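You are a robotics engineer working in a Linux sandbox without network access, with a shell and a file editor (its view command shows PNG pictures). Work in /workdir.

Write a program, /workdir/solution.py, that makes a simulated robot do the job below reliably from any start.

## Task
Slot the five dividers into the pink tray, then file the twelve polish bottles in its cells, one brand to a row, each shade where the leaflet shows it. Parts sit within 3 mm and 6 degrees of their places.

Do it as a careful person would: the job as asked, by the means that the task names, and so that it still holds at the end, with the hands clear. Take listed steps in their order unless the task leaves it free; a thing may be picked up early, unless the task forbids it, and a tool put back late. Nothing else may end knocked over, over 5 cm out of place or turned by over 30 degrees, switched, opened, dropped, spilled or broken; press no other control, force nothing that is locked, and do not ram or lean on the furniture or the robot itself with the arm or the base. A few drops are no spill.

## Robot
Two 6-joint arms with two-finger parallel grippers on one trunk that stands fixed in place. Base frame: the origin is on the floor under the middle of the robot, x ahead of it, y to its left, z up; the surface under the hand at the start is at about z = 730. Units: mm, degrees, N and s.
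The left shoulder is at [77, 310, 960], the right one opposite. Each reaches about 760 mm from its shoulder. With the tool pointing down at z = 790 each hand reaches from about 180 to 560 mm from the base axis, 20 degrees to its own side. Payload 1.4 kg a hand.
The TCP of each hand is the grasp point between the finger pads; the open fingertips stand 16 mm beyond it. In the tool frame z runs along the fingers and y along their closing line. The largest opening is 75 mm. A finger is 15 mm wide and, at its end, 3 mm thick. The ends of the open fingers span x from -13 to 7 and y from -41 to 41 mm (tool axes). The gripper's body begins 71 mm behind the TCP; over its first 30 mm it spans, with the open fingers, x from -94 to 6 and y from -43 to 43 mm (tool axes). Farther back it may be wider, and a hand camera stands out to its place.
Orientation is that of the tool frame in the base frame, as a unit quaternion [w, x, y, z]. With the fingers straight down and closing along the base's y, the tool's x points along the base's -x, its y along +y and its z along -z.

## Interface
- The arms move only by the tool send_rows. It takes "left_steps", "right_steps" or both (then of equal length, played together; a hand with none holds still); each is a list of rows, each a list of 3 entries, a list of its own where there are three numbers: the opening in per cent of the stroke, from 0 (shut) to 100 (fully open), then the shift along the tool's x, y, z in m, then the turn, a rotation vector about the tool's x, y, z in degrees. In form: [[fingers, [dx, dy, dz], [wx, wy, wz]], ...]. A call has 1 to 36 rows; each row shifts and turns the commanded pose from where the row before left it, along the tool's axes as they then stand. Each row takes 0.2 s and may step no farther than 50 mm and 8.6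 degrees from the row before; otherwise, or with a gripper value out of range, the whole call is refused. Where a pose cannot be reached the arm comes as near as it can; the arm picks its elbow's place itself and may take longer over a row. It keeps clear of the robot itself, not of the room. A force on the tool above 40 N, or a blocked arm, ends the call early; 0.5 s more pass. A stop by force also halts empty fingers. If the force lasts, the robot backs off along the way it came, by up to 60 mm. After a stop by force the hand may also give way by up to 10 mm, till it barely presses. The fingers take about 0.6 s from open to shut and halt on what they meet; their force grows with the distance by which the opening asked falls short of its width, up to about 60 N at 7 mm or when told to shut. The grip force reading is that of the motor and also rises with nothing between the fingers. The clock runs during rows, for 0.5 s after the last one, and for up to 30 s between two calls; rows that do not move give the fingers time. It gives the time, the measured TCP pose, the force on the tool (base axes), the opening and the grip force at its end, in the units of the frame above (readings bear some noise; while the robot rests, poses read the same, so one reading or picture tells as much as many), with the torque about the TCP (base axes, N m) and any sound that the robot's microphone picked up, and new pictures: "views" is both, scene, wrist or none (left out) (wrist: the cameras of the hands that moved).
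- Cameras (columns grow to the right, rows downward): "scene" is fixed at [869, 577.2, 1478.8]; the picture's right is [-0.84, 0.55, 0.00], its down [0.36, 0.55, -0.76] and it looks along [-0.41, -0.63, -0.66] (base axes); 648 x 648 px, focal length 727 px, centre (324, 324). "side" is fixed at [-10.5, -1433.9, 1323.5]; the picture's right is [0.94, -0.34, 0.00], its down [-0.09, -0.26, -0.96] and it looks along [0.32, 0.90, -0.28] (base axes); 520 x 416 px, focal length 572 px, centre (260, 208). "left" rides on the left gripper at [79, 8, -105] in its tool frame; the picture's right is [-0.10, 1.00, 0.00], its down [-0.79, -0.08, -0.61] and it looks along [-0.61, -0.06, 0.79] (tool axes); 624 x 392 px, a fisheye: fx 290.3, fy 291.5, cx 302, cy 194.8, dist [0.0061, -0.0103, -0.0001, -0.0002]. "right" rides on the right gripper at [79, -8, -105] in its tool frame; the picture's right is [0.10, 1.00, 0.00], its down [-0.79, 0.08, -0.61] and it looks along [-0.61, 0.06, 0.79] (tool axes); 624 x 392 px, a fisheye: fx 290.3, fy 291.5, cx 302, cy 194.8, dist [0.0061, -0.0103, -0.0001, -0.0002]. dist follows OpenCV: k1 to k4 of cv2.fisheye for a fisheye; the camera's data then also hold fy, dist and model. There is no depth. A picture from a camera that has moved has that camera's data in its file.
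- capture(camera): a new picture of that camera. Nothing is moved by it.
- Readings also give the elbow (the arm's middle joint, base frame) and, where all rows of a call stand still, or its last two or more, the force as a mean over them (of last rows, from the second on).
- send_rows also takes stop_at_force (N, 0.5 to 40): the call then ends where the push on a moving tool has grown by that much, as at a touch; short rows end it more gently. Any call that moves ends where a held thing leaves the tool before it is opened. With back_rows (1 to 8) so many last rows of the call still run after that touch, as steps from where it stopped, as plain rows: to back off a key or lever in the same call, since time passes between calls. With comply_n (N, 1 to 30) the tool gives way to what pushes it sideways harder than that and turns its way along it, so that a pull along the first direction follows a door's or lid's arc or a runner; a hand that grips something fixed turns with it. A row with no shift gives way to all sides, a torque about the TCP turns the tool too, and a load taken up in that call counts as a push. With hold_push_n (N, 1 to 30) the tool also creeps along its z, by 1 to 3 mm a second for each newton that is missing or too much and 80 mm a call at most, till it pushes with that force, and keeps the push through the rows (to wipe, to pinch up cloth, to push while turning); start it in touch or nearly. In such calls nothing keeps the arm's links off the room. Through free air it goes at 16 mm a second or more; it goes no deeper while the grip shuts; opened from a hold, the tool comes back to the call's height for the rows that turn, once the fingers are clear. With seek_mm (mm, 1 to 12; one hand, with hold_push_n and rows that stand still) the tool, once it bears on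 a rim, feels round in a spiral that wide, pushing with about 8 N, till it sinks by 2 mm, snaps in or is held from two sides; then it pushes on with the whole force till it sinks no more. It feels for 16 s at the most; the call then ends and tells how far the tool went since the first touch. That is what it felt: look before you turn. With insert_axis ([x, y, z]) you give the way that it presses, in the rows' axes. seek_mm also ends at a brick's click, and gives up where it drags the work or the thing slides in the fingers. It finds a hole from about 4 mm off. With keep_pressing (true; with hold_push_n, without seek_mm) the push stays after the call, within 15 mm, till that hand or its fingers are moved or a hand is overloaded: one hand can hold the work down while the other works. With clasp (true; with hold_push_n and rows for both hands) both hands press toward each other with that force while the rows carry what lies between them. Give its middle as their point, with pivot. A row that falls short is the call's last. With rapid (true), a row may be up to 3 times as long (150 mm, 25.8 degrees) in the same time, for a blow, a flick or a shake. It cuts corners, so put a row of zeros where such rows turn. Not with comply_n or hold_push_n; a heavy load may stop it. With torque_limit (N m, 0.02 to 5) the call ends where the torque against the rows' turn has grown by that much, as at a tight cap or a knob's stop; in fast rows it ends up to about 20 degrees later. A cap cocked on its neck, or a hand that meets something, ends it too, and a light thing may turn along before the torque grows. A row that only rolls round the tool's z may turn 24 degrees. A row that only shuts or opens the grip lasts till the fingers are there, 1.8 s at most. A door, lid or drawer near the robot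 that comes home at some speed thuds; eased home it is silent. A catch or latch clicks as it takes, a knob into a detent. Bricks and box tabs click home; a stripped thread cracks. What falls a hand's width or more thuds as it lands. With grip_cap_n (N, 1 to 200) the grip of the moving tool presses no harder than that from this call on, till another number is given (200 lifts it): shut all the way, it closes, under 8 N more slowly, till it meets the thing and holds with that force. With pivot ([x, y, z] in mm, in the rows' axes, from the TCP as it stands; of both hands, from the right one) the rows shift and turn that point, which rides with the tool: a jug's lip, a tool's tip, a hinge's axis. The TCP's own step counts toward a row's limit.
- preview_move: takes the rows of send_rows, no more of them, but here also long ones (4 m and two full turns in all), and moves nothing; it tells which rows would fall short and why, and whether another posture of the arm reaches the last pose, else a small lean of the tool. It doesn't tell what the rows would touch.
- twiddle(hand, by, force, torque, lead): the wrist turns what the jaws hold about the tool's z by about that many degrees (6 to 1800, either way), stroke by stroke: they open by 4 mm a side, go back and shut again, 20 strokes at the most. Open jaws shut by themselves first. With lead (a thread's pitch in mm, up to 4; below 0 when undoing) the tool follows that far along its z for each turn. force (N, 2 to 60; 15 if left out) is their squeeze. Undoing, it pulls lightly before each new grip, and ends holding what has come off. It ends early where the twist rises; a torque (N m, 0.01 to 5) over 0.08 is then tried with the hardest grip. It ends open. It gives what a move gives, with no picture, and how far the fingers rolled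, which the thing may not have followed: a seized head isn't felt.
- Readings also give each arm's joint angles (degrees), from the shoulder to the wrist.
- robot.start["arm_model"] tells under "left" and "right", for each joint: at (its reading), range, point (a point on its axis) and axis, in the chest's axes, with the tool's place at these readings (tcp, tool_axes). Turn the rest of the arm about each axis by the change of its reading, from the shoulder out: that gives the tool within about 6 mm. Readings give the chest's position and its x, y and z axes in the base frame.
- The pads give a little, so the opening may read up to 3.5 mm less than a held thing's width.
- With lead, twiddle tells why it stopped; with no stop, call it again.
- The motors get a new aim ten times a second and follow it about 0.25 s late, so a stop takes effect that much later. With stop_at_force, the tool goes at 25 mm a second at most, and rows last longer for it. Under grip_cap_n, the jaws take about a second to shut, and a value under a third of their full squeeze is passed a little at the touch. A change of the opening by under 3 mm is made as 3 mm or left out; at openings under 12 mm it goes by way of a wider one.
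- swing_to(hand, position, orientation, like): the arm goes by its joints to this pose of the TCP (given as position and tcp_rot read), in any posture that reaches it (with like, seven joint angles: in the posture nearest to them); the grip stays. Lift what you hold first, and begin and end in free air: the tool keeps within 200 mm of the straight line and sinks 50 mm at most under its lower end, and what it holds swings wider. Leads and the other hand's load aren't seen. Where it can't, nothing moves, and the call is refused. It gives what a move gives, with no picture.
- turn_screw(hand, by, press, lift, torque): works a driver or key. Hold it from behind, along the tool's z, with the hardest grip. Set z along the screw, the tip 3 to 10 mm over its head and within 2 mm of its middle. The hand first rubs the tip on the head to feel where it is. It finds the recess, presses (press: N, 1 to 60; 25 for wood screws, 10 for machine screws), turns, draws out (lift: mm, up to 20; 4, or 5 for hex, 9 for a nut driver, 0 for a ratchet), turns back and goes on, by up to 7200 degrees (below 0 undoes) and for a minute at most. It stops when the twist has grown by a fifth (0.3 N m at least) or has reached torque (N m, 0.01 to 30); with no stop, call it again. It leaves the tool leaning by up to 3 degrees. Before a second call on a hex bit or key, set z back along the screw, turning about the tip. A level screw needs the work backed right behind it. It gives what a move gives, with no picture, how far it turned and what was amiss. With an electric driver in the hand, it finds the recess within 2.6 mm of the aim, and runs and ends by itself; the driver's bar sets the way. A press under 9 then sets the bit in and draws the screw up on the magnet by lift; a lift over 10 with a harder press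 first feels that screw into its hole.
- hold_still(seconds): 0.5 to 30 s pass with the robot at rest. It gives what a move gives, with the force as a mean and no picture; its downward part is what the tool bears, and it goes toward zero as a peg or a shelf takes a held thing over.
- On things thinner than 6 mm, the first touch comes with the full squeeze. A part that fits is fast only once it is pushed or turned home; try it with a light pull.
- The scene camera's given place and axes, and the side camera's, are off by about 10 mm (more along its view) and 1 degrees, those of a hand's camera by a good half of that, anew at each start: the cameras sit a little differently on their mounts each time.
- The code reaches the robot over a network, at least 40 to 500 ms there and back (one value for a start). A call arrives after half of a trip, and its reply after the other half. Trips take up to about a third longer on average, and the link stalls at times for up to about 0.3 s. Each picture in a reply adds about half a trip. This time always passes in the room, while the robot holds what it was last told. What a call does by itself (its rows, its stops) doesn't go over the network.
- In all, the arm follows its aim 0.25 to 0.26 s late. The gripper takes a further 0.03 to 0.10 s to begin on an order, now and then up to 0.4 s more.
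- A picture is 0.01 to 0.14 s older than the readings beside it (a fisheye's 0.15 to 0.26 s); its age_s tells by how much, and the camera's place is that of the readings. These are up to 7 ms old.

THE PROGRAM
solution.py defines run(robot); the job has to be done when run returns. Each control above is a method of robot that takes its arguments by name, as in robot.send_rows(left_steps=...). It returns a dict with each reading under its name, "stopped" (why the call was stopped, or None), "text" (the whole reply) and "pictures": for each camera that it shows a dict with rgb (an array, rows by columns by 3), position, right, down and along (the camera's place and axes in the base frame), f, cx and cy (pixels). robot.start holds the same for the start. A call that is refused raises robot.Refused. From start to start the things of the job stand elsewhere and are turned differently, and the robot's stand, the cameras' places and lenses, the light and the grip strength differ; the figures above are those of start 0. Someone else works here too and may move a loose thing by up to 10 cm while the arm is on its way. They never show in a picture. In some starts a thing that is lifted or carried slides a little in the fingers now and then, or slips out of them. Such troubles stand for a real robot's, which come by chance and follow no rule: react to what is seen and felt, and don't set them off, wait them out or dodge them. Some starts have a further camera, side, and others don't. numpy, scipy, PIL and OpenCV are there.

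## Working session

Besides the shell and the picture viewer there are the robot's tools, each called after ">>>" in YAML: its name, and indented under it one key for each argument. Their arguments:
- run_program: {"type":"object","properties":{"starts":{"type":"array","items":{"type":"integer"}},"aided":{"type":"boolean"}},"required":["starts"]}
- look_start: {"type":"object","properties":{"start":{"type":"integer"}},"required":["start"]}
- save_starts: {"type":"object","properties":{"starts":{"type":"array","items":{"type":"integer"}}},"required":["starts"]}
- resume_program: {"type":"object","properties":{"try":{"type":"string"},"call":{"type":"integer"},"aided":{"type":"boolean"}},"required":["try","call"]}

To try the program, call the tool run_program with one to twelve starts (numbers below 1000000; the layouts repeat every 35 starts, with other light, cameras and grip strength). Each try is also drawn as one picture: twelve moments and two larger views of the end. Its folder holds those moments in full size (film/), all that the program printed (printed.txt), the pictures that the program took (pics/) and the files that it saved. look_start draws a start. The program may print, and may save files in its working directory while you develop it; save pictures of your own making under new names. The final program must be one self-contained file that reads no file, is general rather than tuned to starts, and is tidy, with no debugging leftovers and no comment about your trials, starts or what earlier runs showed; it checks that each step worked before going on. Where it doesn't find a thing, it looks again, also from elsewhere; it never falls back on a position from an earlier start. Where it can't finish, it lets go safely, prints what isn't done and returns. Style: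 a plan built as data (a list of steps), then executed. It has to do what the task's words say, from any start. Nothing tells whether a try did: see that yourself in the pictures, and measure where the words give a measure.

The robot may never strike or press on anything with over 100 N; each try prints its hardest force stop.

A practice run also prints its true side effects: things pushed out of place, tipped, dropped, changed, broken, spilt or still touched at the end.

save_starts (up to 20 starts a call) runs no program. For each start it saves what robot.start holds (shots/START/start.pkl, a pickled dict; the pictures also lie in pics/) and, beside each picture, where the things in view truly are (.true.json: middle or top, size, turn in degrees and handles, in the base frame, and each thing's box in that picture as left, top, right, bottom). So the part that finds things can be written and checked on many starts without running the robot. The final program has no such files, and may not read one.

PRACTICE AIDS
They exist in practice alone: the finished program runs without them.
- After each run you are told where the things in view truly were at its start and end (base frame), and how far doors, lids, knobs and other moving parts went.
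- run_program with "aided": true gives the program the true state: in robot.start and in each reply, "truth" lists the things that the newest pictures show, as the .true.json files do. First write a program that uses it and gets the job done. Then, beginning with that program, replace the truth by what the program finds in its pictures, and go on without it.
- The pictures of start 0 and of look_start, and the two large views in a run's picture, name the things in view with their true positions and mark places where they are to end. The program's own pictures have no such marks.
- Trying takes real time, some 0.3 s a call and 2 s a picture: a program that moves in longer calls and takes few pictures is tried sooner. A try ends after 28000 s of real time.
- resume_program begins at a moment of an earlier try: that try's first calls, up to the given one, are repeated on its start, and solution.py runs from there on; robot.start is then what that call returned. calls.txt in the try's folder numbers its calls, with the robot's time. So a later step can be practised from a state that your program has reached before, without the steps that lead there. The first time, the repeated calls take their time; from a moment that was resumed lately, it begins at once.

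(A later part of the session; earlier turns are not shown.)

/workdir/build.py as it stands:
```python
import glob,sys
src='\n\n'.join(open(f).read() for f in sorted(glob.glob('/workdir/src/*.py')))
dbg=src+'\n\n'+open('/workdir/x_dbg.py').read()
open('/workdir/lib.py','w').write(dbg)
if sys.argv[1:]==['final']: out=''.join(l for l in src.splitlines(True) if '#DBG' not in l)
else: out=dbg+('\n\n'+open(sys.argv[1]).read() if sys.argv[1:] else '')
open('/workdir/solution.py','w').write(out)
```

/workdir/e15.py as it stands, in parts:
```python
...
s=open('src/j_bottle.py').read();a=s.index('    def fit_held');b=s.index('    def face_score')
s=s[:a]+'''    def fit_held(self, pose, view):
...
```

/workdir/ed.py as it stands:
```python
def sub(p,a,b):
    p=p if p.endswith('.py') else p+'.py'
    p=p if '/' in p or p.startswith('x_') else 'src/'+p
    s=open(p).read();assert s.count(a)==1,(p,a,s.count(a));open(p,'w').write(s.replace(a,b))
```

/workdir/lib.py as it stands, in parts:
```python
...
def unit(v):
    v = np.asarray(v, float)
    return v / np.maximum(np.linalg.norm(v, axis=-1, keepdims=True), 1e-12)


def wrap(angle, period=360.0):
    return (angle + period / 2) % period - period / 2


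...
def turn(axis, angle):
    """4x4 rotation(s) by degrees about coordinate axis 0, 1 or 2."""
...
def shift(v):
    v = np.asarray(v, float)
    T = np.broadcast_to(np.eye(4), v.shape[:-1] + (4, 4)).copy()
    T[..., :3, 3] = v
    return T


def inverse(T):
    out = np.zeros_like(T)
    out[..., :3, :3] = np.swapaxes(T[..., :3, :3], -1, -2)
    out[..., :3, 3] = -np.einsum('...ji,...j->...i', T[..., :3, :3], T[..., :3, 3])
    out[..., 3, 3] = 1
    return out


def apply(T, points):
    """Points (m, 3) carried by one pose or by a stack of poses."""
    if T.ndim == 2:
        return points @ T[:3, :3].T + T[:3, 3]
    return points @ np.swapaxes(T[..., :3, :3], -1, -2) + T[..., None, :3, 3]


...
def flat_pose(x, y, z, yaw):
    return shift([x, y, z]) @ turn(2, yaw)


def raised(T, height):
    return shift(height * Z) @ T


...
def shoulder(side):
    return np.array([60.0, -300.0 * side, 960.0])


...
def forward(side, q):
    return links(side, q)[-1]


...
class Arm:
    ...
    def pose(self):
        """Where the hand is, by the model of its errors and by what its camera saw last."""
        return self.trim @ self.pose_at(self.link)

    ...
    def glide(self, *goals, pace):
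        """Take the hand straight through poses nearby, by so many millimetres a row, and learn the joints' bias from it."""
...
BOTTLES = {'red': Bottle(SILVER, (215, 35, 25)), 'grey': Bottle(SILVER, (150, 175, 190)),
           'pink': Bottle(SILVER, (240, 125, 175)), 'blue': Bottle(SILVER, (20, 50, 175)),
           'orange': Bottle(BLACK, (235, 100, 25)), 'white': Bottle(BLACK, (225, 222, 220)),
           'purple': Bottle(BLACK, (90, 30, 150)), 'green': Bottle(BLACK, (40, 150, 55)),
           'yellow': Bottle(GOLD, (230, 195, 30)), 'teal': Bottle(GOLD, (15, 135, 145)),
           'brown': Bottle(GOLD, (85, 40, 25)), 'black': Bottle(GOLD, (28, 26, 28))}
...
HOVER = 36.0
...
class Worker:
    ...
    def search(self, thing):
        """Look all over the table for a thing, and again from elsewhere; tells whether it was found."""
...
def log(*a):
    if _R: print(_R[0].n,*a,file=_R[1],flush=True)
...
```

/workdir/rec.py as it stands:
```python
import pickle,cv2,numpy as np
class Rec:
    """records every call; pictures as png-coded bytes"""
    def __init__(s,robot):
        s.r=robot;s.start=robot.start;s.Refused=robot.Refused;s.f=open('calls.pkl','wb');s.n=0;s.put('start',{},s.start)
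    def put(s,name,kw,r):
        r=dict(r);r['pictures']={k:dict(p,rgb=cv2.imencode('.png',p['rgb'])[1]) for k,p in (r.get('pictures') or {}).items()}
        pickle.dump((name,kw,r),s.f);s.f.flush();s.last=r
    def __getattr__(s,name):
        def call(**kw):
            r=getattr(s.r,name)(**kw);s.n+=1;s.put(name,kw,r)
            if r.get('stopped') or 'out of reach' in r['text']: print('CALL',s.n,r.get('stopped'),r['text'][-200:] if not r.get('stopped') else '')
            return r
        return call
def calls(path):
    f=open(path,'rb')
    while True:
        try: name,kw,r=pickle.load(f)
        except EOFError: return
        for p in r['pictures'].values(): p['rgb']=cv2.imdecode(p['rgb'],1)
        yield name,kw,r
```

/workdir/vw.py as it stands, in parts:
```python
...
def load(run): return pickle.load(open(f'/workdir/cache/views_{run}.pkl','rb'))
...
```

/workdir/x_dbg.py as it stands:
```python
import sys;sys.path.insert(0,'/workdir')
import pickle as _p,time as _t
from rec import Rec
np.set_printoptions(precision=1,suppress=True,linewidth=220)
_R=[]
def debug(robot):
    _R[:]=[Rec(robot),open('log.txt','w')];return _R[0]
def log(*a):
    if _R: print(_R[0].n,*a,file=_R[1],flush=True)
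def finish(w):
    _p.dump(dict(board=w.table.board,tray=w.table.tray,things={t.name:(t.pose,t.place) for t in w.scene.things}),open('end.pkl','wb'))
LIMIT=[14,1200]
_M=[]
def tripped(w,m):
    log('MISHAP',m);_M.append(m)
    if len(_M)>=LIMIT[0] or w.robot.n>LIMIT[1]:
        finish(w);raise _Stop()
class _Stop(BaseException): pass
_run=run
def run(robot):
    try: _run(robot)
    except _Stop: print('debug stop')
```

>>> run_program:
  starts: [368,355,357,359,360,361]
  aided: true

```text
start 368: the program ran to its end; ended at 1262 s after 462 calls; force stops 0; side effects: none; picture: runs/031_start368/film.png
truly, at the start (base frame, mm): long divider middle [320.0, 220.0, 749.0], turned -90.0 degrees; long divider middle [357.0, 220.0, 749.0], turned -90.0 degrees; short divider middle [307.0, 50.0, 749.0], turned -90.0 degrees; short divider middle [340.0, 50.0, 749.0], turned -90.0 degrees; short divider middle [373.0, 50.0, 749.0], turned -90.0 degrees; polish bottle middle [490.0, -30.0, 776.0], turned -90.0 degrees; polish bottle middle [311.0, 365.0, 776.0], turned -16.0 degrees; polish bottle middle [567.0, -135.0, 776.0], turned 68.0 degrees; polish bottle middle [490.0, 375.0, 776.0], turned -76.0 degrees; polish bottle middle [404.0, 225.0, 778.0], turned 43.0 degrees; polish bottle middle [335.0, -124.0, 778.0], turned 121.0 degrees; polish bottle middle [546.0, 389.0, 778.0], turned -126.0 degrees; polish bottle middle [536.0, -205.0, 772.0], turned -54.0 degrees; polish bottle middle [569.0, -74.0, 772.0], turned 135.0 degrees; polish bottle middle [380.0, 396.0, 772.0], turned -178.0 degrees; polish bottle middle [655.0, -61.0, 766.0], turned 150.0 degrees
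truly, at the end (base frame, mm): long divider middle [521.0, 138.0, 753.0], turned -90.0 degrees; long divider middle [480.0, 138.0, 753.0], turned -90.0 degrees; short divider middle [500.0, 138.0, 753.0], turned 0.0 degrees; short divider middle [501.0, 97.0, 753.0], turned 0.0 degrees; short divider middle [500.0, 179.0, 753.0], turned 0.0 degrees; polish bottle middle [542.0, 198.0, 780.0], turned -91.0 degrees; polish bottle middle [540.0, 159.0, 780.0], turned -92.0 degrees; polish bottle middle [540.0, 118.0, 780.0], turned 89.0 degrees; polish bottle middle [540.0, 78.0, 780.0], turned -87.0 degrees; polish bottle middle [500.0, 199.0, 782.0], turned -33.0 degrees; polish bottle middle [501.0, 159.0, 782.0], turned 166.0 degrees; polish bottle middle [501.0, 118.0, 782.0], turned -141.0 degrees; polish bottle middle [501.0, 77.0, 782.0], turned -84.0 degrees; polish bottle middle [459.0, 198.0, 776.0], turned 90.0 degrees; polish bottle middle [458.0, 158.0, 776.0], turned 90.0 degrees; polish bottle middle [460.0, 117.0, 776.0], turned 180.0 degrees
All dividers and bottles are in their places.

start 355: the program ran to its end; ended at 1372 s after 545 calls; force stops 0; side effects: none; picture: runs/031_start355/film.png
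truly, at the start (base frame, mm): long divider middle [320.0, 20.0, 749.0], turned -90.0 degrees; long divider middle [357.0, 20.0, 749.0], turned -90.0 degrees; short divider middle [307.0, -150.0, 749.0], turned -90.0 degrees; short divider middle [340.0, -150.0, 749.0], turned -90.0 degrees; short divider middle [373.0, -150.0, 749.0], turned -90.0 degrees; polish bottle middle [515.0, -254.0, 776.0], turned -155.0 degrees; polish bottle middle [666.0, 58.0, 745.0], turned -134.0 degrees; polish bottle middle [658.0, -203.0, 745.0], turned 106.0 degrees; polish bottle middle [476.0, 186.0, 776.0], turned -58.0 degrees; polish bottle middle [387.0, 61.0, 778.0], turned 90.0 degrees; polish bottle middle [374.0, -299.0, 778.0], turned -88.0 degrees; polish bottle middle [530.0, 194.0, 778.0], turned 88.0 degrees; polish bottle middle [580.0, -412.0, 772.0], turned 13.0 degrees; polish bottle middle [643.0, -284.0, 766.0], turned -51.0 degrees; polish bottle middle [385.0, 166.0, 772.0], turned -87.0 degrees; polish bottle middle [501.0, -313.0, 772.0], turned -8.0 degrees
truly, at the end (base frame, mm): long divider middle [524.0, -68.0, 753.0], turned -90.0 degrees; long divider middle [483.0, -68.0, 753.0], turned -90.0 degrees; short divider middle [504.0, -26.0, 753.0], turned 180.0 degrees; short divider middle [503.0, -109.0, 753.0], turned -180.0 degrees; short divider middle [504.0, -68.0, 753.0], turned 180.0 degrees; polish bottle middle [544.0, -7.0, 780.0], turned -89.0 degrees; polish bottle middle [546.0, -47.0, 780.0], turned -90.0 degrees; polish bottle middle [545.0, -89.0, 780.0], turned 90.0 degrees; polish bottle middle [545.0, -129.0, 780.0], turned -87.0 degrees; polish bottle middle [504.0, -6.0, 782.0], turned 59.0 degrees; polish bottle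 middle [504.0, -47.0, 782.0], turned -163.0 degrees; polish bottle middle [503.0, -90.0, 782.0], turned 73.0 degrees; polish bottle middle [503.0, -129.0, 782.0], turned 103.0 degrees; polish bottle middle [464.0, -6.0, 776.0], turned -89.0 degrees; polish bottle middle [463.0, -48.0, 776.0], turned -1.0 degrees; polish bottle middle [463.0, -89.0, 776.0], turned 0.0 degrees
Trouble: the fingers did not get round the grey
All dividers and bottles are in their places.

start 357: the program ran to its end; ended at 1367 s after 569 calls; force stops 0; side effects: none; picture: runs/031_start357/film.png
truly, at the start (base frame, mm): long divider middle [370.0, 120.0, 749.0], turned -90.0 degrees; long divider middle [407.0, 120.0, 749.0], turned -90.0 degrees; short divider middle [357.0, -50.0, 749.0], turned -90.0 degrees; short divider middle [390.0, -50.0, 749.0], turned -90.0 degrees; short divider middle [423.0, -50.0, 749.0], turned -90.0 degrees; polish bottle middle [540.0, -130.0, 776.0], turned -90.0 degrees; polish bottle middle [498.0, 206.0, 776.0], turned -135.0 degrees; polish bottle middle [640.0, -120.0, 776.0], turned -90.0 degrees; polish bottle middle [540.0, 275.0, 776.0], turned -76.0 degrees; polish bottle middle [525.0, 151.0, 778.0], turned -93.0 degrees; polish bottle middle [428.0, -223.0, 778.0], turned 31.0 degrees; polish bottle middle [610.0, 275.0, 778.0], turned -104.0 degrees; polish bottle middle [419.0, -142.0, 778.0], turned 35.0 degrees; polish bottle middle [704.0, -219.0, 743.0], turned -114.0 degrees; polish bottle middle [431.0, 291.0, 772.0], turned 57.0 degrees; polish bottle middle [595.0, -112.0, 772.0], turned 154.0 degrees
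truly, at the end (base frame, mm): long divider middle [531.0, 39.0, 753.0], turned -88.0 degrees; long divider middle [490.0, 38.0, 753.0], turned -88.0 degrees; short divider middle [512.0, -2.0, 753.0], turned -177.0 degrees; short divider middle [511.0, 38.0, 753.0], turned 2.0 degrees; short divider middle [509.0, 80.0, 753.0], turned 2.0 degrees; polish bottle middle [548.0, 101.0, 780.0], turned -89.0 degrees; polish bottle middle [551.0, 61.0, 780.0], turned -89.0 degrees; polish bottle middle [552.0, 21.0, 780.0], turned -89.0 degrees; polish bottle middle [553.0, -22.0, 780.0], turned -88.0 degrees; polish bottle middle [508.0, 102.0, 782.0], turned -166.0 degrees; polish bottle middle [511.0, 60.0, 782.0], turned -42.0 degrees; polish bottle middle [514.0, 17.0, 782.0], turned -86.0 degrees; polish bottle middle [515.0, -22.0, 782.0], turned -53.0 degrees; polish bottle middle [467.0, 98.0, 776.0], turned -88.0 degrees; polish bottle middle [467.0, 57.0, 776.0], turned 1.0 degrees; polish bottle middle [472.0, 17.0, 776.0], turned -85.0 degrees
Trouble: the fingers missed the yellow
All dividers and bottles are in their places.

start 359: the program ran to its end; ended at 1143 s after 524 calls; force stops 0; side effects: none; picture: runs/031_start359/film.png
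truly, at the start (base frame, mm): long divider middle [270.0, 120.0, 749.0], turned -90.0 degrees; long divider middle [307.0, 120.0, 749.0], turned -90.0 degrees; short divider middle [257.0, -50.0, 749.0], turned -90.0 degrees; short divider middle [290.0, -50.0, 749.0], turned -90.0 degrees; short divider middle [323.0, -50.0, 749.0], turned -90.0 degrees; polish bottle middle [481.0, -134.0, 776.0], turned -84.0 degrees; polish bottle middle [455.0, 198.0, 776.0], turned -107.0 degrees; polish bottle middle [574.0, -132.0, 770.0], turned -1.0 degrees; polish bottle middle [440.0, 275.0, 776.0], turned -76.0 degrees; polish bottle middle [356.0, 118.0, 778.0], turned 12.0 degrees; polish bottle middle [269.0, -273.0, 772.0], turned -133.0 degrees; polish bottle middle [540.0, 230.0, 778.0], turned 31.0 degrees; polish bottle middle [580.0, -310.0, 742.0], turned -155.0 degrees; polish bottle middle [602.0, -148.0, 743.0], turned -128.0 degrees; polish bottle middle [378.0, 249.0, 772.0], turned -33.0 degrees; polish bottle middle [511.0, -196.0, 772.0], turned 35.0 degrees
truly, at the end (base frame, mm): long divider middle [436.0, 40.0, 753.0], turned -91.0 degrees; long divider middle [476.0, 40.0, 753.0], turned -91.0 degrees; short divider middle [456.0, -1.0, 753.0], turned 0.0 degrees; short divider middle [457.0, 81.0, 753.0], turned -1.0 degrees; short divider middle [456.0, 40.0, 753.0], turned 0.0 degrees; polish bottle middle [497.0, 102.0, 780.0], turned -90.0 degrees; polish bottle middle [497.0, 61.0, 780.0], turned -91.0 degrees; polish bottle middle [497.0, 20.0, 780.0], turned 90.0 degrees; polish bottle middle [498.0, -22.0, 780.0], turned -93.0 degrees; polish bottle middle [457.0, 102.0, 782.0], turned 117.0 degrees; polish bottle middle [456.0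, 60.0, 782.0], turned -148.0 degrees; polish bottle middle [456.0, 21.0, 782.0], turned -29.0 degrees; polish bottle middle [456.0, -21.0, 782.0], turned 19.0 degrees; polish bottle middle [415.0, 102.0, 776.0], turned 88.0 degrees; polish bottle middle [415.0, 61.0, 776.0], turned -94.0 degrees; polish bottle middle [416.0, 21.0, 776.0], turned -1.0 degrees
All dividers and bottles are in their places.

start 360: the program ran to its end; ended at 1249 s after 531 calls; force stops 0; side effects: none; picture: runs/031_start360/film.png
truly, at the start (base frame, mm): long divider middle [370.0, 70.0, 749.0], turned -90.0 degrees; long divider middle [407.0, 70.0, 749.0], turned -90.0 degrees; short divider middle [357.0, -100.0, 749.0], turned -90.0 degrees; short divider middle [390.0, -100.0, 749.0], turned -90.0 degrees; short divider middle [423.0, -100.0, 749.0], turned -90.0 degrees; polish bottle middle [727.0, -222.0, 746.0], turned 50.0 degrees; polish bottle middle [396.0, 258.0, 776.0], turned -106.0 degrees; polish bottle middle [556.0, -268.0, 776.0], turned 49.0 degrees; polish bottle middle [531.0, 263.0, 776.0], turned -178.0 degrees; polish bottle middle [461.0, 14.0, 778.0], turned 162.0 degrees; polish bottle middle [406.0, -259.0, 778.0], turned 0.0 degrees; polish bottle middle [607.0, 253.0, 778.0], turned 118.0 degrees; polish bottle middle [345.0, -202.0, 778.0], turned -20.0 degrees; polish bottle middle [550.0, -200.0, 772.0], turned 4.0 degrees; polish bottle middle [470.0, 225.0, 772.0], turned -83.0 degrees; polish bottle middle [596.0, -186.0, 772.0], turned 27.0 degrees
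truly, at the end (base frame, mm): long divider middle [534.0, -19.0, 753.0], turned -91.0 degrees; long divider middle [494.0, -18.0, 753.0], turned -91.0 degrees; short divider middle [514.0, -59.0, 753.0], turned 179.0 degrees; short divider middle [514.0, -19.0, 753.0], turned 179.0 degrees; short divider middle [515.0, 22.0, 753.0], turned 179.0 degrees; polish bottle middle [556.0, 43.0, 780.0], turned -91.0 degrees; polish bottle middle [556.0, 2.0, 780.0], turned -92.0 degrees; polish bottle middle [554.0, -42.0, 780.0], turned 92.0 degrees; polish bottle middle [555.0, -81.0, 780.0], turned -93.0 degrees; polish bottle middle [515.0, 43.0, 782.0], turned 26.0 degrees; polish bottle middle [515.0, 2.0, 782.0], turned 15.0 degrees; polish bottle middle [515.0, -39.0, 782.0], turned 43.0 degrees; polish bottle middle [513.0, -80.0, 782.0], turned 54.0 degrees; polish bottle middle [475.0, 43.0, 776.0], turned 89.0 degrees; polish bottle middle [472.0, 3.0, 776.0], turned -2.0 degrees; polish bottle middle [474.0, -39.0, 776.0], turned 1.0 degrees
All dividers and bottles are in their places.

start 361: the program ran to its end; ended at 1285 s after 513 calls; force stops 0; side effects: none; picture: runs/031_start361/film.png
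truly, at the start (base frame, mm): long divider middle [270.0, 220.0, 749.0], turned -90.0 degrees; long divider middle [307.0, 220.0, 749.0], turned -90.0 degrees; short divider middle [257.0, 50.0, 749.0], turned -90.0 degrees; short divider middle [290.0, 50.0, 749.0], turned -90.0 degrees; short divider middle [323.0, 50.0, 749.0], turned -90.0 degrees; polish bottle middle [451.0, -37.0, 776.0], turned -173.0 degrees; polish bottle middle [498.0, 272.0, 776.0], turned -118.0 degrees; polish bottle middle [625.0, -83.0, 746.0], turned 92.0 degrees; polish bottle middle [444.0, 365.0, 776.0], turned 141.0 degrees; polish bottle middle [387.0, 304.0, 778.0], turned -130.0 degrees; polish bottle middle [278.0, -92.0, 778.0], turned -7.0 degrees; polish bottle middle [534.0, 376.0, 778.0], turned -157.0 degrees; polish bottle middle [534.0, -213.0, 772.0], turned -128.0 degrees; polish bottle middle [606.0, -54.0, 743.0], turned 23.0 degrees; polish bottle middle [345.0, 369.0, 772.0], turned 27.0 degrees; polish bottle middle [464.0, -100.0, 772.0], turned -25.0 degrees
truly, at the end (base frame, mm): long divider middle [472.0, 138.0, 753.0], turned -90.0 degrees; long divider middle [431.0, 139.0, 753.0], turned -91.0 degrees; short divider middle [451.0, 97.0, 753.0], turned 0.0 degrees; short divider middle [452.0, 179.0, 753.0], turned -1.0 degrees; short divider middle [452.0, 139.0, 753.0], turned 0.0 degrees; polish bottle middle [492.0, 199.0, 780.0], turned -92.0 degrees; polish bottle middle [493.0, 157.0, 780.0], turned 90.0 degrees; polish bottle middle [491.0, 117.0, 780.0], turned -90.0 degrees; polish bottle middle [491.0, 76.0, 780.0], turned 91.0 degrees; polish bottle middle [452.0, 200.0, 782.0], turned 64.0 degrees; polish bottle middle [452.0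, 159.0, 782.0], turned 52.0 degrees; polish bottle middle [452.0, 117.0, 782.0], turned 98.0 degrees; polish bottle middle [451.0, 78.0, 782.0], turned -113.0 degrees; polish bottle middle [410.0, 200.0, 776.0], turned -91.0 degrees; polish bottle middle [410.0, 159.0, 776.0], turned -2.0 degrees; polish bottle middle [411.0, 118.0, 776.0], turned -1.0 degrees
CALL 181 stopped in row 6 (right hand): the held thing left the tool; the commanded pose is now the measured one 
Trouble: the right arm stopped short: stopped in row 6 (right hand): the held thing left the tool; the commanded pose is now the measured one
Trouble: the yellow slipped out of the fingers
All dividers and bottles are in their places.
```

```bash
cd /workdir && export OMP_NUM_THREADS=1 OPENBLAS_NUM_THREADS=1; cat ev.py; python3 ev.py 031; python3 mv.py 031; for r in runs/031_*; do echo $r $(grep -c MOVE $r/log.txt) moves, $(grep -c ' sound ' $r/log.txt) soundings; grep -h 'MISHAP\|CHECK' $r/log.txt | cut -c1-200; done
```

```text
"""evaluate pasted end truths or the last recorded truths of aided runs: errors of bottles against the dividers' grid"""
import sys,glob,pickle,numpy as np
from rec import calls
def wrap(a,p): return (a+p/2)%p-p/2
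def judge(T):
    D=[t for t in T if 'divider' in t['name']];B=[t for t in T if 'bottle' in t['name']]
    c=np.mean([t['centre'][:2] for t in D],0);Lg=[t for t in D if 'long' in t['name']];S=[t for t in D if 'short' in t['name']]
    yaw=np.mean([wrap(t['yaw']-90,180) for t in Lg]*2+[wrap(t['yaw'],180) for t in S]);a=np.radians(yaw);R=np.array([[np.cos(a),-np.sin(a)],[np.sin(a),np.cos(a)]]);o=[]
    for t in B:
        p=(np.array(t['centre'][:2])-c)@R;k=np.round(p/41+[0,.5]);e=p-(k*41-[0,20.5]);h=t['size'][2]
        if abs(k[0])>1 or not -1<=k[1]<=2: o.append((9,9,'OUT'));continue
        y=0 if h==84 else wrap(t['yaw']-yaw-90,180 if h==80 else 90)
        o.append((-k[0],-k[1],'%.1f%s%s'%(np.linalg.norm(e),'' if h==84 else '/%.0f'%y,'T%d'%t['tilt'] if abs(t['tilt'])>1 else '')))
    return '%dd %db yaw %.0f: '%(len(D),len(B),yaw)+' '.join(x[2] for x in sorted(o))
if __name__=='__main__':
  for d in sorted(glob.glob('runs/%s_start*'%sys.argv[1])):
    hist=[(n,r['truth']) for n,(nm,k,r) in enumerate(calls(d+'/calls.pkl')) if isinstance(r,dict) and r.get('truth')]
    pickle.dump(hist,open('cache/truth_%s.pkl'%d[5:],'wb'))
    T=[]
    for n,t in hist[::-1][:4]:
        T+=[x for x in t if 'centre' in x and not any(np.linalg.norm(np.array(x['centre'])-u['centre'])<8 and x['name']==u['name'] for u in T)]
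    print(d[5:],judge(T))
031_start355 5d 11b yaw 0: 0.9/1 1.4/0 0.8/0 0.5/3 0.5 0.5 1.8 0.7 1.4/1 0.8/-1 0.8/0
031_start357 5d 11b yaw 2: 1.4/-1 0.4/-1 1.4/-1 1.1/-0 2.0 1.5 2.9 2.3 0.6/-0 1.9/-1 1.7/3
031_start359 5d 11b yaw -1: 1.4/1 1.1/-0 1.0/1 1.6/-2 0.5 0.7 1.5 0.8 1.0/-1 0.5/-3 1.4/-0
031_start360 5d 11b yaw -1: 0.9/0 0.9/-1 2.3/3 0.9/-2 0.3 0.5 1.2 0.2 0.9/0 1.6/-1 1.3/2
031_start361 5d 11b yaw -0: 1.2/-2 1.6/0 1.6/0 1.3/1 0.1 0.3 1.1 1.1 1.1/-1 0.8/-2 0.6/-1
031_start368 5d 11b yaw 0: 1.6/-1 1.5/-2 1.5/-1 2.1/3 0.6 0.8 0.8 0.8 1.6/0 1.5/0 0.8/0
031_start355

031_start357
  148..149 short d26.0 [514  79 754] d[-2  0 -1] yaw+0 tilt-1 hand r 79
  288..289 long di26.0 [493  37 753] d[-2  0  0] yaw+1 tilt+0 hand l 133
  288..289 short d26.0 [514  -3 753] d[-2  0  0] yaw+1 tilt+0 hand l 137
  288..289 short d26.0 [513  38 753] d[-2  0  0] yaw+1 tilt+0 hand l 125
  288..289 short d26.0 [512  79 753] d[-3  0  0] yaw+1 tilt+0 hand l 126
031_start359

031_start360
  146..147 short d26.0 [517  23 754] d[-2 -1 -1] yaw+0 tilt-1 hand r 84
031_start361
  144..145 short d26.0 [454 179 754] d[-2  0 -1] yaw+0 tilt+0 hand r 281
  145..146 polish 80.0 [344 -61 752] d[0 0 0] yaw-8 tilt+0 hand r 53
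031_start368
  192..193 long di26.0 [482 138 753] d[-2  0  0] yaw+0 tilt+0 hand l 138
  192..193 short d26.0 [503 179 753] d[-3  0  0] yaw+0 tilt+0 hand l 153
  216..217 short d26.0 [502 138 753] d[-2  0  0] yaw+0 tilt+0 hand r 127
runs/031_start355 25 moves, 2 soundings
128 CHECK [] [True, True, True, True] [0.4 0.3 0.2 0.3 0.5]
155 MISHAP the fingers did not get round the grey
544 CHECK [] [True, True, True, True] [1.1 1.  0.4 0.7 0.6 0.3 1.6 0.8 1.4 0.8 1.1 0.7]
runs/031_start357 25 moves, 4 soundings
162 CHECK [] [True, True, True, True] [0.4 0.4 0.2 0.3 0.6]
181 MISHAP the fingers missed the yellow
568 CHECK [] [True, True, True, True] [0.5 1.5 1.  1.3 0.8 2.  1.6 1.7 1.6 1.4 1.  1. ]
runs/031_start359 24 moves, 2 soundings
131 CHECK [] [True, True, True, True] [0.3 0.5 0.2 0.5 0.3]
523 CHECK [] [True, True, True, True] [0.9 0.8 0.8 0.7 0.7 1.2 2.  0.4 0.5 1.6 0.7 0.8]
runs/031_start360 24 moves, 4 soundings
160 CHECK [] [True, True, True, True] [0.3 0.4 0.2 0.3 0.4]
470 CHECK ['blue', 'white'] [True, True, True, True] [1.  0.8 1.6 2.4 2.3 0.5 0.7 0.5 1.8 0.8 1.1 1.5]
530 CHECK [] [True, True, True, True] [1.  0.7 1.7 1.  0.3 0.5 0.7 0.5 1.8 0.9 1.  1.6]
runs/031_start361 24 moves, 2 soundings
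127 CHECK [] [True, True, True, True] [0.5 0.2 0.5 0.5 0.2]
181 MISHAP the right arm stopped short: stopped in row 6 (right hand): the held thing left the tool; the commanded pose is now the measured one
479 CHECK ['brown'] [True, True, True, True] [1.1 1.2 1.6 0.5 1.7 1.1 0.1 0.4 0.3 2.3 0.4 0.8]
511 CHECK [] [True, True, True, True] [1.1 1.2 1.6 0.6 1.8 1.1 0.2 0.5 0.4 0.2 0.4 0.8]
runs/031_start368 19 moves, 0 soundings
116 CHECK [] [True, True, True, True] [0.3 0.3 0.4 0.4 0.5]
442 CHECK ['blue'] [True, True, False, True] [2.3 1.6 1.9 1.5 1.4 0.7 1.  1.  0.5 0.6 1.4 1.5]
460 CHECK [] [True, True, False, True] [2.2 1.5 1.9 1.4 1.3 0.7 1.  1.  0.6 0.5 1.4 1.5]
```

```bash
cd /workdir && export OMP_NUM_THREADS=1 OPENBLAS_NUM_THREADS=1; cat > t125.py <<'E'
"""final believed offsets against true ones, in the tray's frame"""
import sys,glob,pickle,numpy as np
from lib import *
np.set_printoptions(precision=1,suppress=True,linewidth=220)
names='red,grey,pink,blue,orange,white,purple,green,yellow,teal,brown'.split(',');ALL=[]
def true_tray(T):
    D=[t for t in T if 'divider' in t['name']];P=np.array([t['centre'][:2] for t in D]);c=P.mean(0)
    ya=np.mean([wrap(t['yaw'],90) for t in D]);Q=(P-c)@turn(2,ya)[:2,:2];N=np.round(Q/20.5)*20.5
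    yp=ya+np.degrees((N[:,0]*Q[:,1]-N[:,1]*Q[:,0]).sum()/(N**2).sum())
    return flat_pose(*c,736,(3*ya+yp)/4)
if __name__=='__main__':
  for d in sorted(sum([glob.glob('runs/%s_start*'%a) for a in sys.argv[1:]],[])):
    H=pickle.load(open('cache/truth_%s.pkl'%d[5:],'rb'));T=H[-1][1];E=pickle.load(open(d+'/end.pkl','rb'));B=[t for t in T if 'bottle' in t['name']]
    if len(B)<11: continue
    tr=true_tray(T);tv=[];bv=[]
    for n,t in zip(names,B):
        p,pl=E['things'][n]
        if p is None: break
        tv.append((apply(inverse(tr),np.array(t['centre']))-pl[:3,3])[:2]);bv.append((apply(inverse(E['tray'])@p,BOTTLES[n].middle)-pl[:3,3])[:2])
    tv,bv=np.array(tv),np.array(bv)
    if len(tv)<11 or np.abs(tv).max()>8: continue
    print(d[5:],'tray x %.0f'%tr[0,3]);ALL.append((tv,bv))
    for k in (0,1): print('  true','xy'[k],tv[:,k],' bel',bv[:,k])
  A=np.array(ALL);e=A[:,1]-A[:,0];print('true mean',A[:,0].mean(0).T,'sd',A[:,0].std((0,1)));print('bel-true mean',e.mean(0).T,'sd',e.std((0,1)),'within run',(e-e.mean(1,keepdims=True)).std((0,1)))
E
python3 t125.py 030 031
```

```text
030_start352 tray x 400
  true x [ 0. -1. -1. -2. -1.  0.  0.  0. -1.  0. -1.]  bel [-0.  -0.9 -0.6 -1.8 -0.5 -0.9 -0.1 -0.5 -1.4 -0.  -1. ]
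  true y [-0.5 -1.5 -0.5 -0.5 -0.5  1.5  1.5  0.5  0.5  0.5  0.5]  bel [-0.  -1.3 -0.7 -0.7 -0.4  0.7  1.7  0.8  0.4  0.4  0.7]
030_start353 tray x 403
  true x [-1.6  1.4  1.4  0.4  1.4  0.4  1.4  0.4  1.4 -1.6  0.4]  bel [-1.2  1.2  1.2  0.4  1.1 -0.7  1.1  0.6  1.5 -1.7  0.7]
  true y [-0.5 -0.5  0.5 -0.5 -1.5 -0.5  0.5 -0.5 -0.5 -0.5 -0.5]  bel [-0.2  0.2  0.7 -0.2 -0.8  0.   0.7  0.4  0.   0.3 -0.1]
030_start354 tray x 455
  true x [-0.9  0.3 -1.4 -0.1  0.1 -1.6 -0.4 -0.1  0.1 -1.6  0.6]  bel [-0.9  0.6 -0.5  0.1  0.1 -1.6 -0.5  0.1  0.4 -1.3  0.5]
  true y [-2.  -2.  -1.  -1.   0.7  0.7 -1.3 -0.3  0.4  0.5 -0.6]  bel [-1.6 -1.9 -1.2 -0.3  1.   0.5 -1.1 -0.2 -0.2  0.1 -0.7]
030_start381 tray x 510
  true x [-0.2 -1.2 -0.2 -0.2 -0.2 -0.2  0.8  0.8 -0.2 -1.2 -1.2]  bel [ 0.  -0.5 -0.1 -0.2  0.1 -1.2  0.7  0.2  0.2 -0.5 -0.9]
  true y [-0.3 -0.3  1.7 -1.3 -0.3  0.7 -0.3  1.7  0.7 -0.3 -0.3]  bel [-0.3 -0.4  1.5 -1.  -0.5 -0.3 -0.9  1.5  0.4 -0.6 -0.4]
031_start355 tray x 504
  true x [-0.7  1.3  0.5  0.5  0.2  0.3 -0.5 -0.5  1.2  0.4  0.5]  bel [-0.7  1.   0.3  0.2  0.3 -0.3 -0.4 -0.4  1.4  0.4  0.6]
  true y [-0.6  0.4 -0.6  0.4  0.3  0.3 -1.7  0.3  0.2 -0.8 -0.8]  bel [-0.9  0.2 -0.2  0.7  0.6  0.1 -1.5  0.6  0.3 -0.6 -0.8]
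031_start357 tray x 511
  true x [-1.3  0.2 -0.3 -0.9 -0.2  1.2  2.6  2.1 -0.4 -1.9  1.6]  bel [-0.9  0.4 -0.8 -1.1 -0.3  0.5  1.8  1.1 -0.7 -1.5  1.3]
  true y [-0.5  0.4  1.4 -0.6  2.   0.9 -1.2  0.8 -0.5 -0.5  0.4]  bel [-0.4 -0.3  1.3 -0.6  1.6  0.6 -0.8  1.3 -0.8  0.3  0.7]
031_start359 tray x 456
  true x [-0.8 -0.4  0.   1.4  0.2 -0.4 -0.   0.4 -0.8 -0.4  1. ]  bel [-0.1  0.3  0.   0.9  0.2 -1.8 -0.2  0.1 -0.3 -0.5  1.5]
  true y [ 0.9  0.9  0.9 -0.1  0.5 -0.5  1.5  0.5  0.1  0.1  1.1]  bel [ 0.7  0.8  0.8 -0.1  0.3 -0.8  1.2  0.6 -0.7  0.4  0.7]
031_start360 tray x 514
  true x [-0.2  0.4 -0.8  0.8 -0.2  0.5  1.1 -0.2  0.8 -1.6  1.1]  bel [-0.2  0.4 -0.5  1.  -0.5 -0.2  0.7 -0.5  0.3 -1.8  1. ]
  true y [ 0.8  0.8 -2.2 -0.2  0.1  0.1  0.1  0.1 -0.6  0.4 -0.6]  bel [ 0.7  0.9 -1.6 -0.3 -0.1  0.2  0.2  0.2 -0.8  0.5 -0.3]
031_start361 tray x 452
  true x [-1.1  0.2 -1.4 -1.  -0.1  0.2  0.6 -0.1 -1.1 -0.8  0.6]  bel [-0.4  0.4 -1.  -0.6 -0.5 -0.2  0.6  0.3 -0.7 -0.2  0.2]
  true y [-0.5 -1.5 -0.5 -0.5  0.1  0.1 -0.9  1.1 -0.3 -0.3 -0.3]  bel [-0.3 -1.6 -0.8 -0.9  0.1  0.  -0.9  1.8 -0.4 -0.4 -0.1]
031_start368 tray x 500
  true x [ 0.7 -1.3 -1.4 -1.5 -0.3  0.7  0.6  0.5 -0.3 -1.4  0.5]  bel [ 0.1 -1.4 -1.1 -1.7 -0.6  0.   0.5  0.8 -0.7 -1.4  0.5]
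  true y [-1.6  0.4  0.4  1.4 -0.5  0.5  0.5  0.5 -1.4 -0.4 -0.4]  bel [-1.4  1.3  1.1  1.4 -0.8  1.   0.5  1.  -1.3 -0.4  0. ]
true mean [[-0.6  0.  -0.5 -0.3 -0.   0.1  0.6  0.3 -0.  -1.   0.4]
 [-0.5 -0.3 -0.  -0.3  0.1  0.4 -0.1  0.5 -0.1 -0.1 -0.1]] sd [0.9 0.8]
bel-true mean [[ 0.2  0.2  0.2 -0.  -0.  -0.7 -0.2 -0.1  0.   0.2  0. ]
 [ 0.1  0.1  0.1  0.1  0.  -0.2  0.   0.3 -0.2  0.1  0.1]] sd [0.4 0.4] within run [0.4 0.3]
```

```bash
cd /workdir && export OMP_NUM_THREADS=1 OPENBLAS_NUM_THREADS=1; ./lg 031_start361 168 205 | grep -v ' look '; echo; ./lg 031_start357 163 205 | grep -v ' look '; echo; ./lg 031_start355 135 175 | grep -v ' look '; python3 - <<'E'
import pickle
for run,i,a,b in (('031_start361',8,177,184),('031_start357',8,174,183),('031_start355',1,147,157)):
    H=dict(pickle.load(open(f'cache/truth_{run}.pkl','rb')))
    for k in range(a,b):
        if k in H: t=[t for t in H[k] if 'bottle' in t['name']][i];print(k,t['centre'],t['tilt'],t['yaw'],end=' | ')
    print()
E
```

```text
174 recognise yellow [-0.4 0.4 0 0 0 -0.1] 0.52 241
174 MOVE yellow right 16.4 grip [-6.9 0 54.2] [0.8 0 0.6] to [416 -104.2 749] [-0.5 0.9 0]
178 recognise yellow [-0.6 -1 0 0 0 0] 0.53 68
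179 take yellow miss [1.2 0.2 -0.2 0 0.4 -0.2] q [27.3 64.5 63.6 9.6 104.6 17.2]
180 width 16.3/17.0
181 MISHAP the right arm stopped short: stopped in row 6 (right hand): the held thing left the tool; the commanded pose is now the measured one
191 recognise yellow [3.7 -0.2 0 -0.6 1.4 -1.1] 0.40 240
191 MOVE yellow right 17.2 grip [-10.7 0 51] [0.8 0 0.6] to [390 -104.2 749] [-0.5 0.9 0]
194 recognise yellow [0.4 0 0 0 0 0] 0.50 68
195 take yellow miss [2.3 -1.1 0.1 0.2 0.3 -0.1] q [27.3 65.7 60.5 11.7 105.5 18]
196 width 16.2/17.0
199 held [1.5 0.2 -0.8 0 0 0] 0.49 41 w 16.2
199 over [2.1 2.8 -1.6 2 2.7 -1.6]
201 held [0 0 0 0 0 0] 0.00 0 w 16.2
201 down 1 [-1 -0.6 -0.2 -0.8 -0.6 -0.2] felt [0.1 0.6 -0.1]
204 recognise yellow [-0.8 0.4 -1.5 0.6 -0.1 0] 0.55 67

169 recognise yellow [-2.2 -0.1 0 0 0 0.1] 0.48 236
169 MOVE yellow right 20.3 grip [-9.2 0 49.4] [0.7 0 0.8] to [364 189 749] [0 1 0]
173 recognise yellow [-0.7 0.1 0 0 0 0] 0.51 59
174 take yellow miss [4.6 -1.4 0.8 0.1 0.3 0] q [10.9 77.9 41.8 15.3 114.1 25.2]
176 take yellow miss [4.7 -1.3 1.3 0.3 0.6 -0.3] q [11.1 78.5 40.5 16.3 114.1 25]
178 take yellow miss [3 -0.9 0.6 0.1 0.3 -0.2] q [11 78.2 40.9 15.9 114.1 25]
179 width 21.1/17.0
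181 MISHAP the fingers missed the yellow
188 recognise yellow [0.6 -0.3 0 0 0 -1.2] 0.43 239
188 MOVE yellow right 23.1 grip [-5.9 0 53.2] [0.7 0 0.8] to [364 -261 749] [0 1 0]
192 recognise yellow [-0.8 0.1 0 0 0 0] 0.49 58
193 take yellow miss [2.7 0.1 0.8 0 0 0] q [10.8 80.4 37.1 17.4 114.8 25.8]
194 width 20.3/17.0
197 held [0.8 -0.1 -0.3 0 0 0] 0.59 22 w 20.3
197 over [0.4 0.1 -0.1 0.4 0.2 -0.1]
199 held [0 0 0 0 0 0] 0.00 0 w 20.3
199 down 1 [0.2 2.6 2.1 0.2 2.7 2.1] felt [0.1 2.9 0]
202 recognise yellow [-1.1 -8.2 -0.3 0.1 -0.9 0] 0.58 59

135 recognise grey [-0.7 -0.1 0 0 0 2.7] 0.33 284
135 MOVE grey left 17.7 grip [-6.4 0 21.6] [0.7 0 0.7] to [304 -211 751.5] [0 -1 0]
139 recognise grey [-1.1 -1.4 0 0 0 0] 0.22 68
145 recognise grey [-0.9 0 0 0 0 0.7] 0.33 284
150 take grey miss [3.8 -0.6 -0.2 0.2 0.6 -0.2] q [17.7 73 49.1 17.2 70.4 -21.6]
152 take grey miss [4.3 -1.5 1.3 0.2 0.4 -0.3] q [17.8 73 49.4 16.6 70.4 -21.4]
154 take grey miss [4.1 -1.5 1.1 0.2 0.4 -0.3] q [17.7 73 49.4 16.7 70.4 -21.4]
155 MISHAP the fingers did not get round the grey
161 recognise grey [-0.3 -0.1 0 0 0 0.3] 0.35 280
161 MOVE grey left 21.5 grip [-9.7 -2.1 58.1] [0.7 0.1 0.7] to [304 -211 751.5] [0 -1 0]
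165 recognise grey [0.3 -0.5 0 0 0 0] 0.17 80
172 recognise grey [-0.1 -0.2 0 0 0 0] 0.38 280
177 [606.0, -54.0, 743.0] 90 6.0 | 178 [606.0, -54.0, 743.0] 90 6.0 | 179 [606.0, -54.0, 743.0] 90 6.0 | 180 [606.0, -54.0, 743.0] 90 91.0 | 181 [615.0, -52.0, 743.0] 90 5.0 | 182 [615.0, -52.0, 743.0] 90 5.0 | 183 [615.0, -52.0, 743.0] 90 5.0 | 
174 [704.0, -219.0, 743.0] 90 -114.0 | 175 [704.0, -219.0, 743.0] 90 -114.0 | 176 [704.0, -219.0, 743.0] 90 -114.0 | 177 [704.0, -219.0, 743.0] 90 -114.0 | 178 [704.0, -219.0, 743.0] 90 -114.0 | 179 [704.0, -220.0, 743.0] 90 -114.0 | 180 [704.0, -220.0, 743.0] 90 -114.0 | 181 [704.0, -220.0, 743.0] 90 -114.0 | 182 [704.0, -220.0, 743.0] 90 -114.0 | 
147 [666.0, 58.0, 745.0] 91 -134.0 | 148 [666.0, 58.0, 745.0] 91 -134.0 | 149 [666.0, 58.0, 745.0] 91 -134.0 | 150 [666.0, 58.0, 745.0] 91 -134.0 | 151 [666.0, 58.0, 745.0] 91 -134.0 | 152 [666.0, 58.0, 745.0] 91 -134.0 | 153 [666.0, 58.0, 745.0] 91 -134.0 | 154 [666.0, 58.0, 745.0] 91 -134.0 | 155 [666.0, 58.0, 745.0] 91 -134.0 | 156 [666.0, 58.0, 745.0] 91 -134.0 | 
```

```bash
cd /workdir && export OMP_NUM_THREADS=1 OPENBLAS_NUM_THREADS=1; cat > t126.py <<'E'
"""misses of takes, in world height and radial direction, by reach"""
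import sys,glob,re
from lib import *
np.set_printoptions(precision=1,suppress=True,linewidth=220)
for d in sorted(sum([glob.glob('runs/%s_start*'%a) for a in sys.argv[1:]],[])):
    R=[];side=1
    for l in open(d+'/log.txt'):
        if ' MOVE ' in l: side=1 if ' left ' in l else -1
        m=re.search(r' take .* miss \[(.*?)\] q \[(.*?)\]',l)
        if m:
            e,q=(np.array(x.split(),float) for x in m.groups());T=forward(side,q);w=T[:3,:3]@e[:3];r=T[:3,3]-shoulder(side);u=unit(r*[1,1,0])
            R.append([side,np.linalg.norm(r[:2]),w[2],w@u])
    R=np.array(R);s=d[5:]
    for side in (1,-1):
        for lo,hi in ((0,400),(400,520),(520,900)):
            k=(R[:,0]==side)&(R[:,1]>=lo)&(R[:,1]<hi)
            s+=' | %s%d: '%('RL'[side>0],lo)+('n%d z%+.1f±%.1f r%+.1f'%(k.sum(),R[k,2].mean(),R[k,2].std(),R[k,3].mean()) if k.sum() else '')
    print(s)
E
python3 t126.py 027 028 030 031
```

```text
027_start0 | L0: n2 z-0.9±0.1 r-0.7 | L400: n8 z+0.0±0.6 r+0.0 | L520: n1 z+0.9±0.0 r-0.2 | R0: n3 z-0.3±1.2 r-0.4 | R400: n4 z+0.4±1.2 r-0.2 | R520: n4 z-0.5±0.5 r-0.7
027_start1 | L0: n5 z+0.0±0.6 r+0.8 | L400: n6 z-0.3±0.2 r+0.2 | L520: n7 z-0.6±0.6 r-0.2 | R0: n2 z-0.2±0.0 r+0.1 | R400: n5 z-0.3±0.4 r-0.5 | R520: n4 z-0.0±1.3 r-0.2
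027_start21 | L0: n3 z-0.2±0.3 r-0.1 | L400: n11 z-0.0±0.7 r-0.2 | L520: n4 z-0.3±0.3 r+0.3 | R0: n1 z+0.2±0.0 r+0.7 | R400: n1 z+0.3±0.0 r-0.4 | R520: n4 z-0.3±0.9 r-0.3
027_start29 | L0: n6 z+0.7±0.2 r-0.5 | L400: n10 z+0.4±0.5 r-0.2 | L520: n6 z+0.8±0.4 r+0.4 | R0:  | R400: n2 z+0.0±0.3 r-0.6 | R520: n3 z-1.1±1.4 r-0.9
027_start6 | L0: n2 z-0.1±0.5 r-0.0 | L400: n7 z+0.4±0.8 r-0.1 | L520: n5 z+0.7±1.0 r-0.2 | R0: n3 z+0.6±0.2 r+0.2 | R400: n3 z+0.3±0.8 r-0.2 | R520: n7 z+0.5±0.8 r-0.3
027_start8 | L0: n3 z-0.5±0.4 r-0.8 | L400: n5 z+0.2±0.8 r-0.3 | L520: n1 z+0.0±0.0 r-0.2 | R0: n7 z-0.2±0.8 r-0.2 | R400: n5 z+0.0±1.0 r+0.0 | R520: n2 z-0.1±0.0 r+0.1
028_start365 | L0: n9 z-0.3±0.2 r-0.0 | L400: n9 z+0.5±0.4 r-0.1 | L520: n2 z+0.1±0.6 r-0.7 | R0: n1 z-0.1±0.0 r-0.4 | R400: n1 z+0.1±0.0 r+0.3 | R520: n1 z-0.1±0.0 r+0.4
028_start368 | L0: n5 z-0.4±0.7 r-0.1 | L400: n18 z-8.5±0.6 r-0.6 | L520: n2 z+0.8±2.4 r+0.7 | R0:  | R400: n2 z+0.2±0.4 r+1.4 | R520: 
028_start372 | L0: n4 z+0.0±0.8 r-0.2 | L400: n9 z+0.2±0.4 r-0.4 | L520:  | R0: n1 z-1.4±0.0 r+1.4 | R400: n5 z-0.7±0.7 r-0.6 | R520: n2 z-1.5±0.5 r-1.3
028_start374 | L0: n3 z-0.5±0.4 r-0.3 | L400: n8 z-0.1±0.9 r-0.4 | L520: n4 z+0.1±0.4 r-0.2 | R0: n1 z-0.7±0.0 r+0.5 | R400: n3 z-0.6±0.8 r-0.4 | R520: n4 z+0.4±0.8 r-0.3
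028_start378 | L0:  | L400: n2 z+0.6±0.2 r+0.3 | L520: n3 z-1.1±1.0 r+0.5 | R0: n5 z+0.1±0.4 r+0.2 | R400: n7 z+0.4±0.5 r-0.1 | R520: n3 z-1.3±0.8 r-0.4
028_start381 | L0: n2 z-0.2±0.2 r-0.2 | L400: n1 z+1.3±0.0 r+0.2 | L520:  | R0:  | R400:  | R520: 
030_start352 | L0: n12 z-0.3±0.7 r-0.3 | L400: n4 z-0.4±1.0 r-0.8 | L520: n3 z-0.6±0.6 r-0.5 | R0: n1 z-0.0±0.0 r+0.7 | R400:  | R520: n3 z+1.1±0.4 r-0.0
030_start353 | L0: n4 z-0.5±0.5 r-0.2 | L400: n3 z-0.1±0.2 r+0.1 | L520: n2 z-0.8±0.7 r-0.4 | R0: n5 z+0.2±0.5 r-0.1 | R400: n4 z+0.3±0.9 r-0.2 | R520: n1 z+1.6±0.0 r+0.5
030_start354 | L0: n4 z+0.5±0.8 r+1.2 | L400: n1 z-2.0±0.0 r-2.3 | L520:  | R0: n10 z-0.4±0.4 r+0.1 | R400: n2 z+1.0±0.8 r+0.0 | R520: n4 z-0.8±1.2 r-0.2
030_start355 | L0: n1 z-0.8±0.0 r+0.6 | L400:  | L520: n2 z-0.6±1.2 r-0.0 | R0: n7 z+0.2±0.4 r-0.3 | R400: n3 z+0.5±0.1 r+0.1 | R520: n1 z-0.3±0.0 r-0.5Traceback (most recent call last):
  File "/workdir/t126.py", line 16, in <module>
    k=(R[:,0]==side)&(R[:,1]>=lo)&(R[:,1]<hi)
       ~^^^^^
IndexError: too many indices for array: array is 1-dimensional, but 2 were indexed
```

```bash
cd /workdir && export OMP_NUM_THREADS=1 OPENBLAS_NUM_THREADS=1; cat > e18.py <<'E'
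from ed import sub
sub('o_worker','''        goal = thing.pose @ grip.taking
        thing.tried.append(goal)
''','''        aim = goal = thing.pose @ grip.taking
        thing.tried.append(goal)
''')
sub('o_worker','''            arm.glide(raised(goal, HOVER / 2), goal, pace=6)
''','''            arm.glide(raised(aim, HOVER / 2), aim, pace=6)
''')
sub('o_worker','''                break
            arm.glide(raised(goal, HOVER), pace=7)
''','''                break
            if arm.pose[2, 3] < goal[2, 3] + 1:
                aim = shift(0.7 * (goal - arm.pose)[:3, 3]) @ aim
            arm.glide(raised(goal, HOVER), pace=7)
''')
sub('j_bottle','(2.2, 4)','(2.0, 4)')
E
python3 e18.py; python3 build.py
```

```text
(no output)
```

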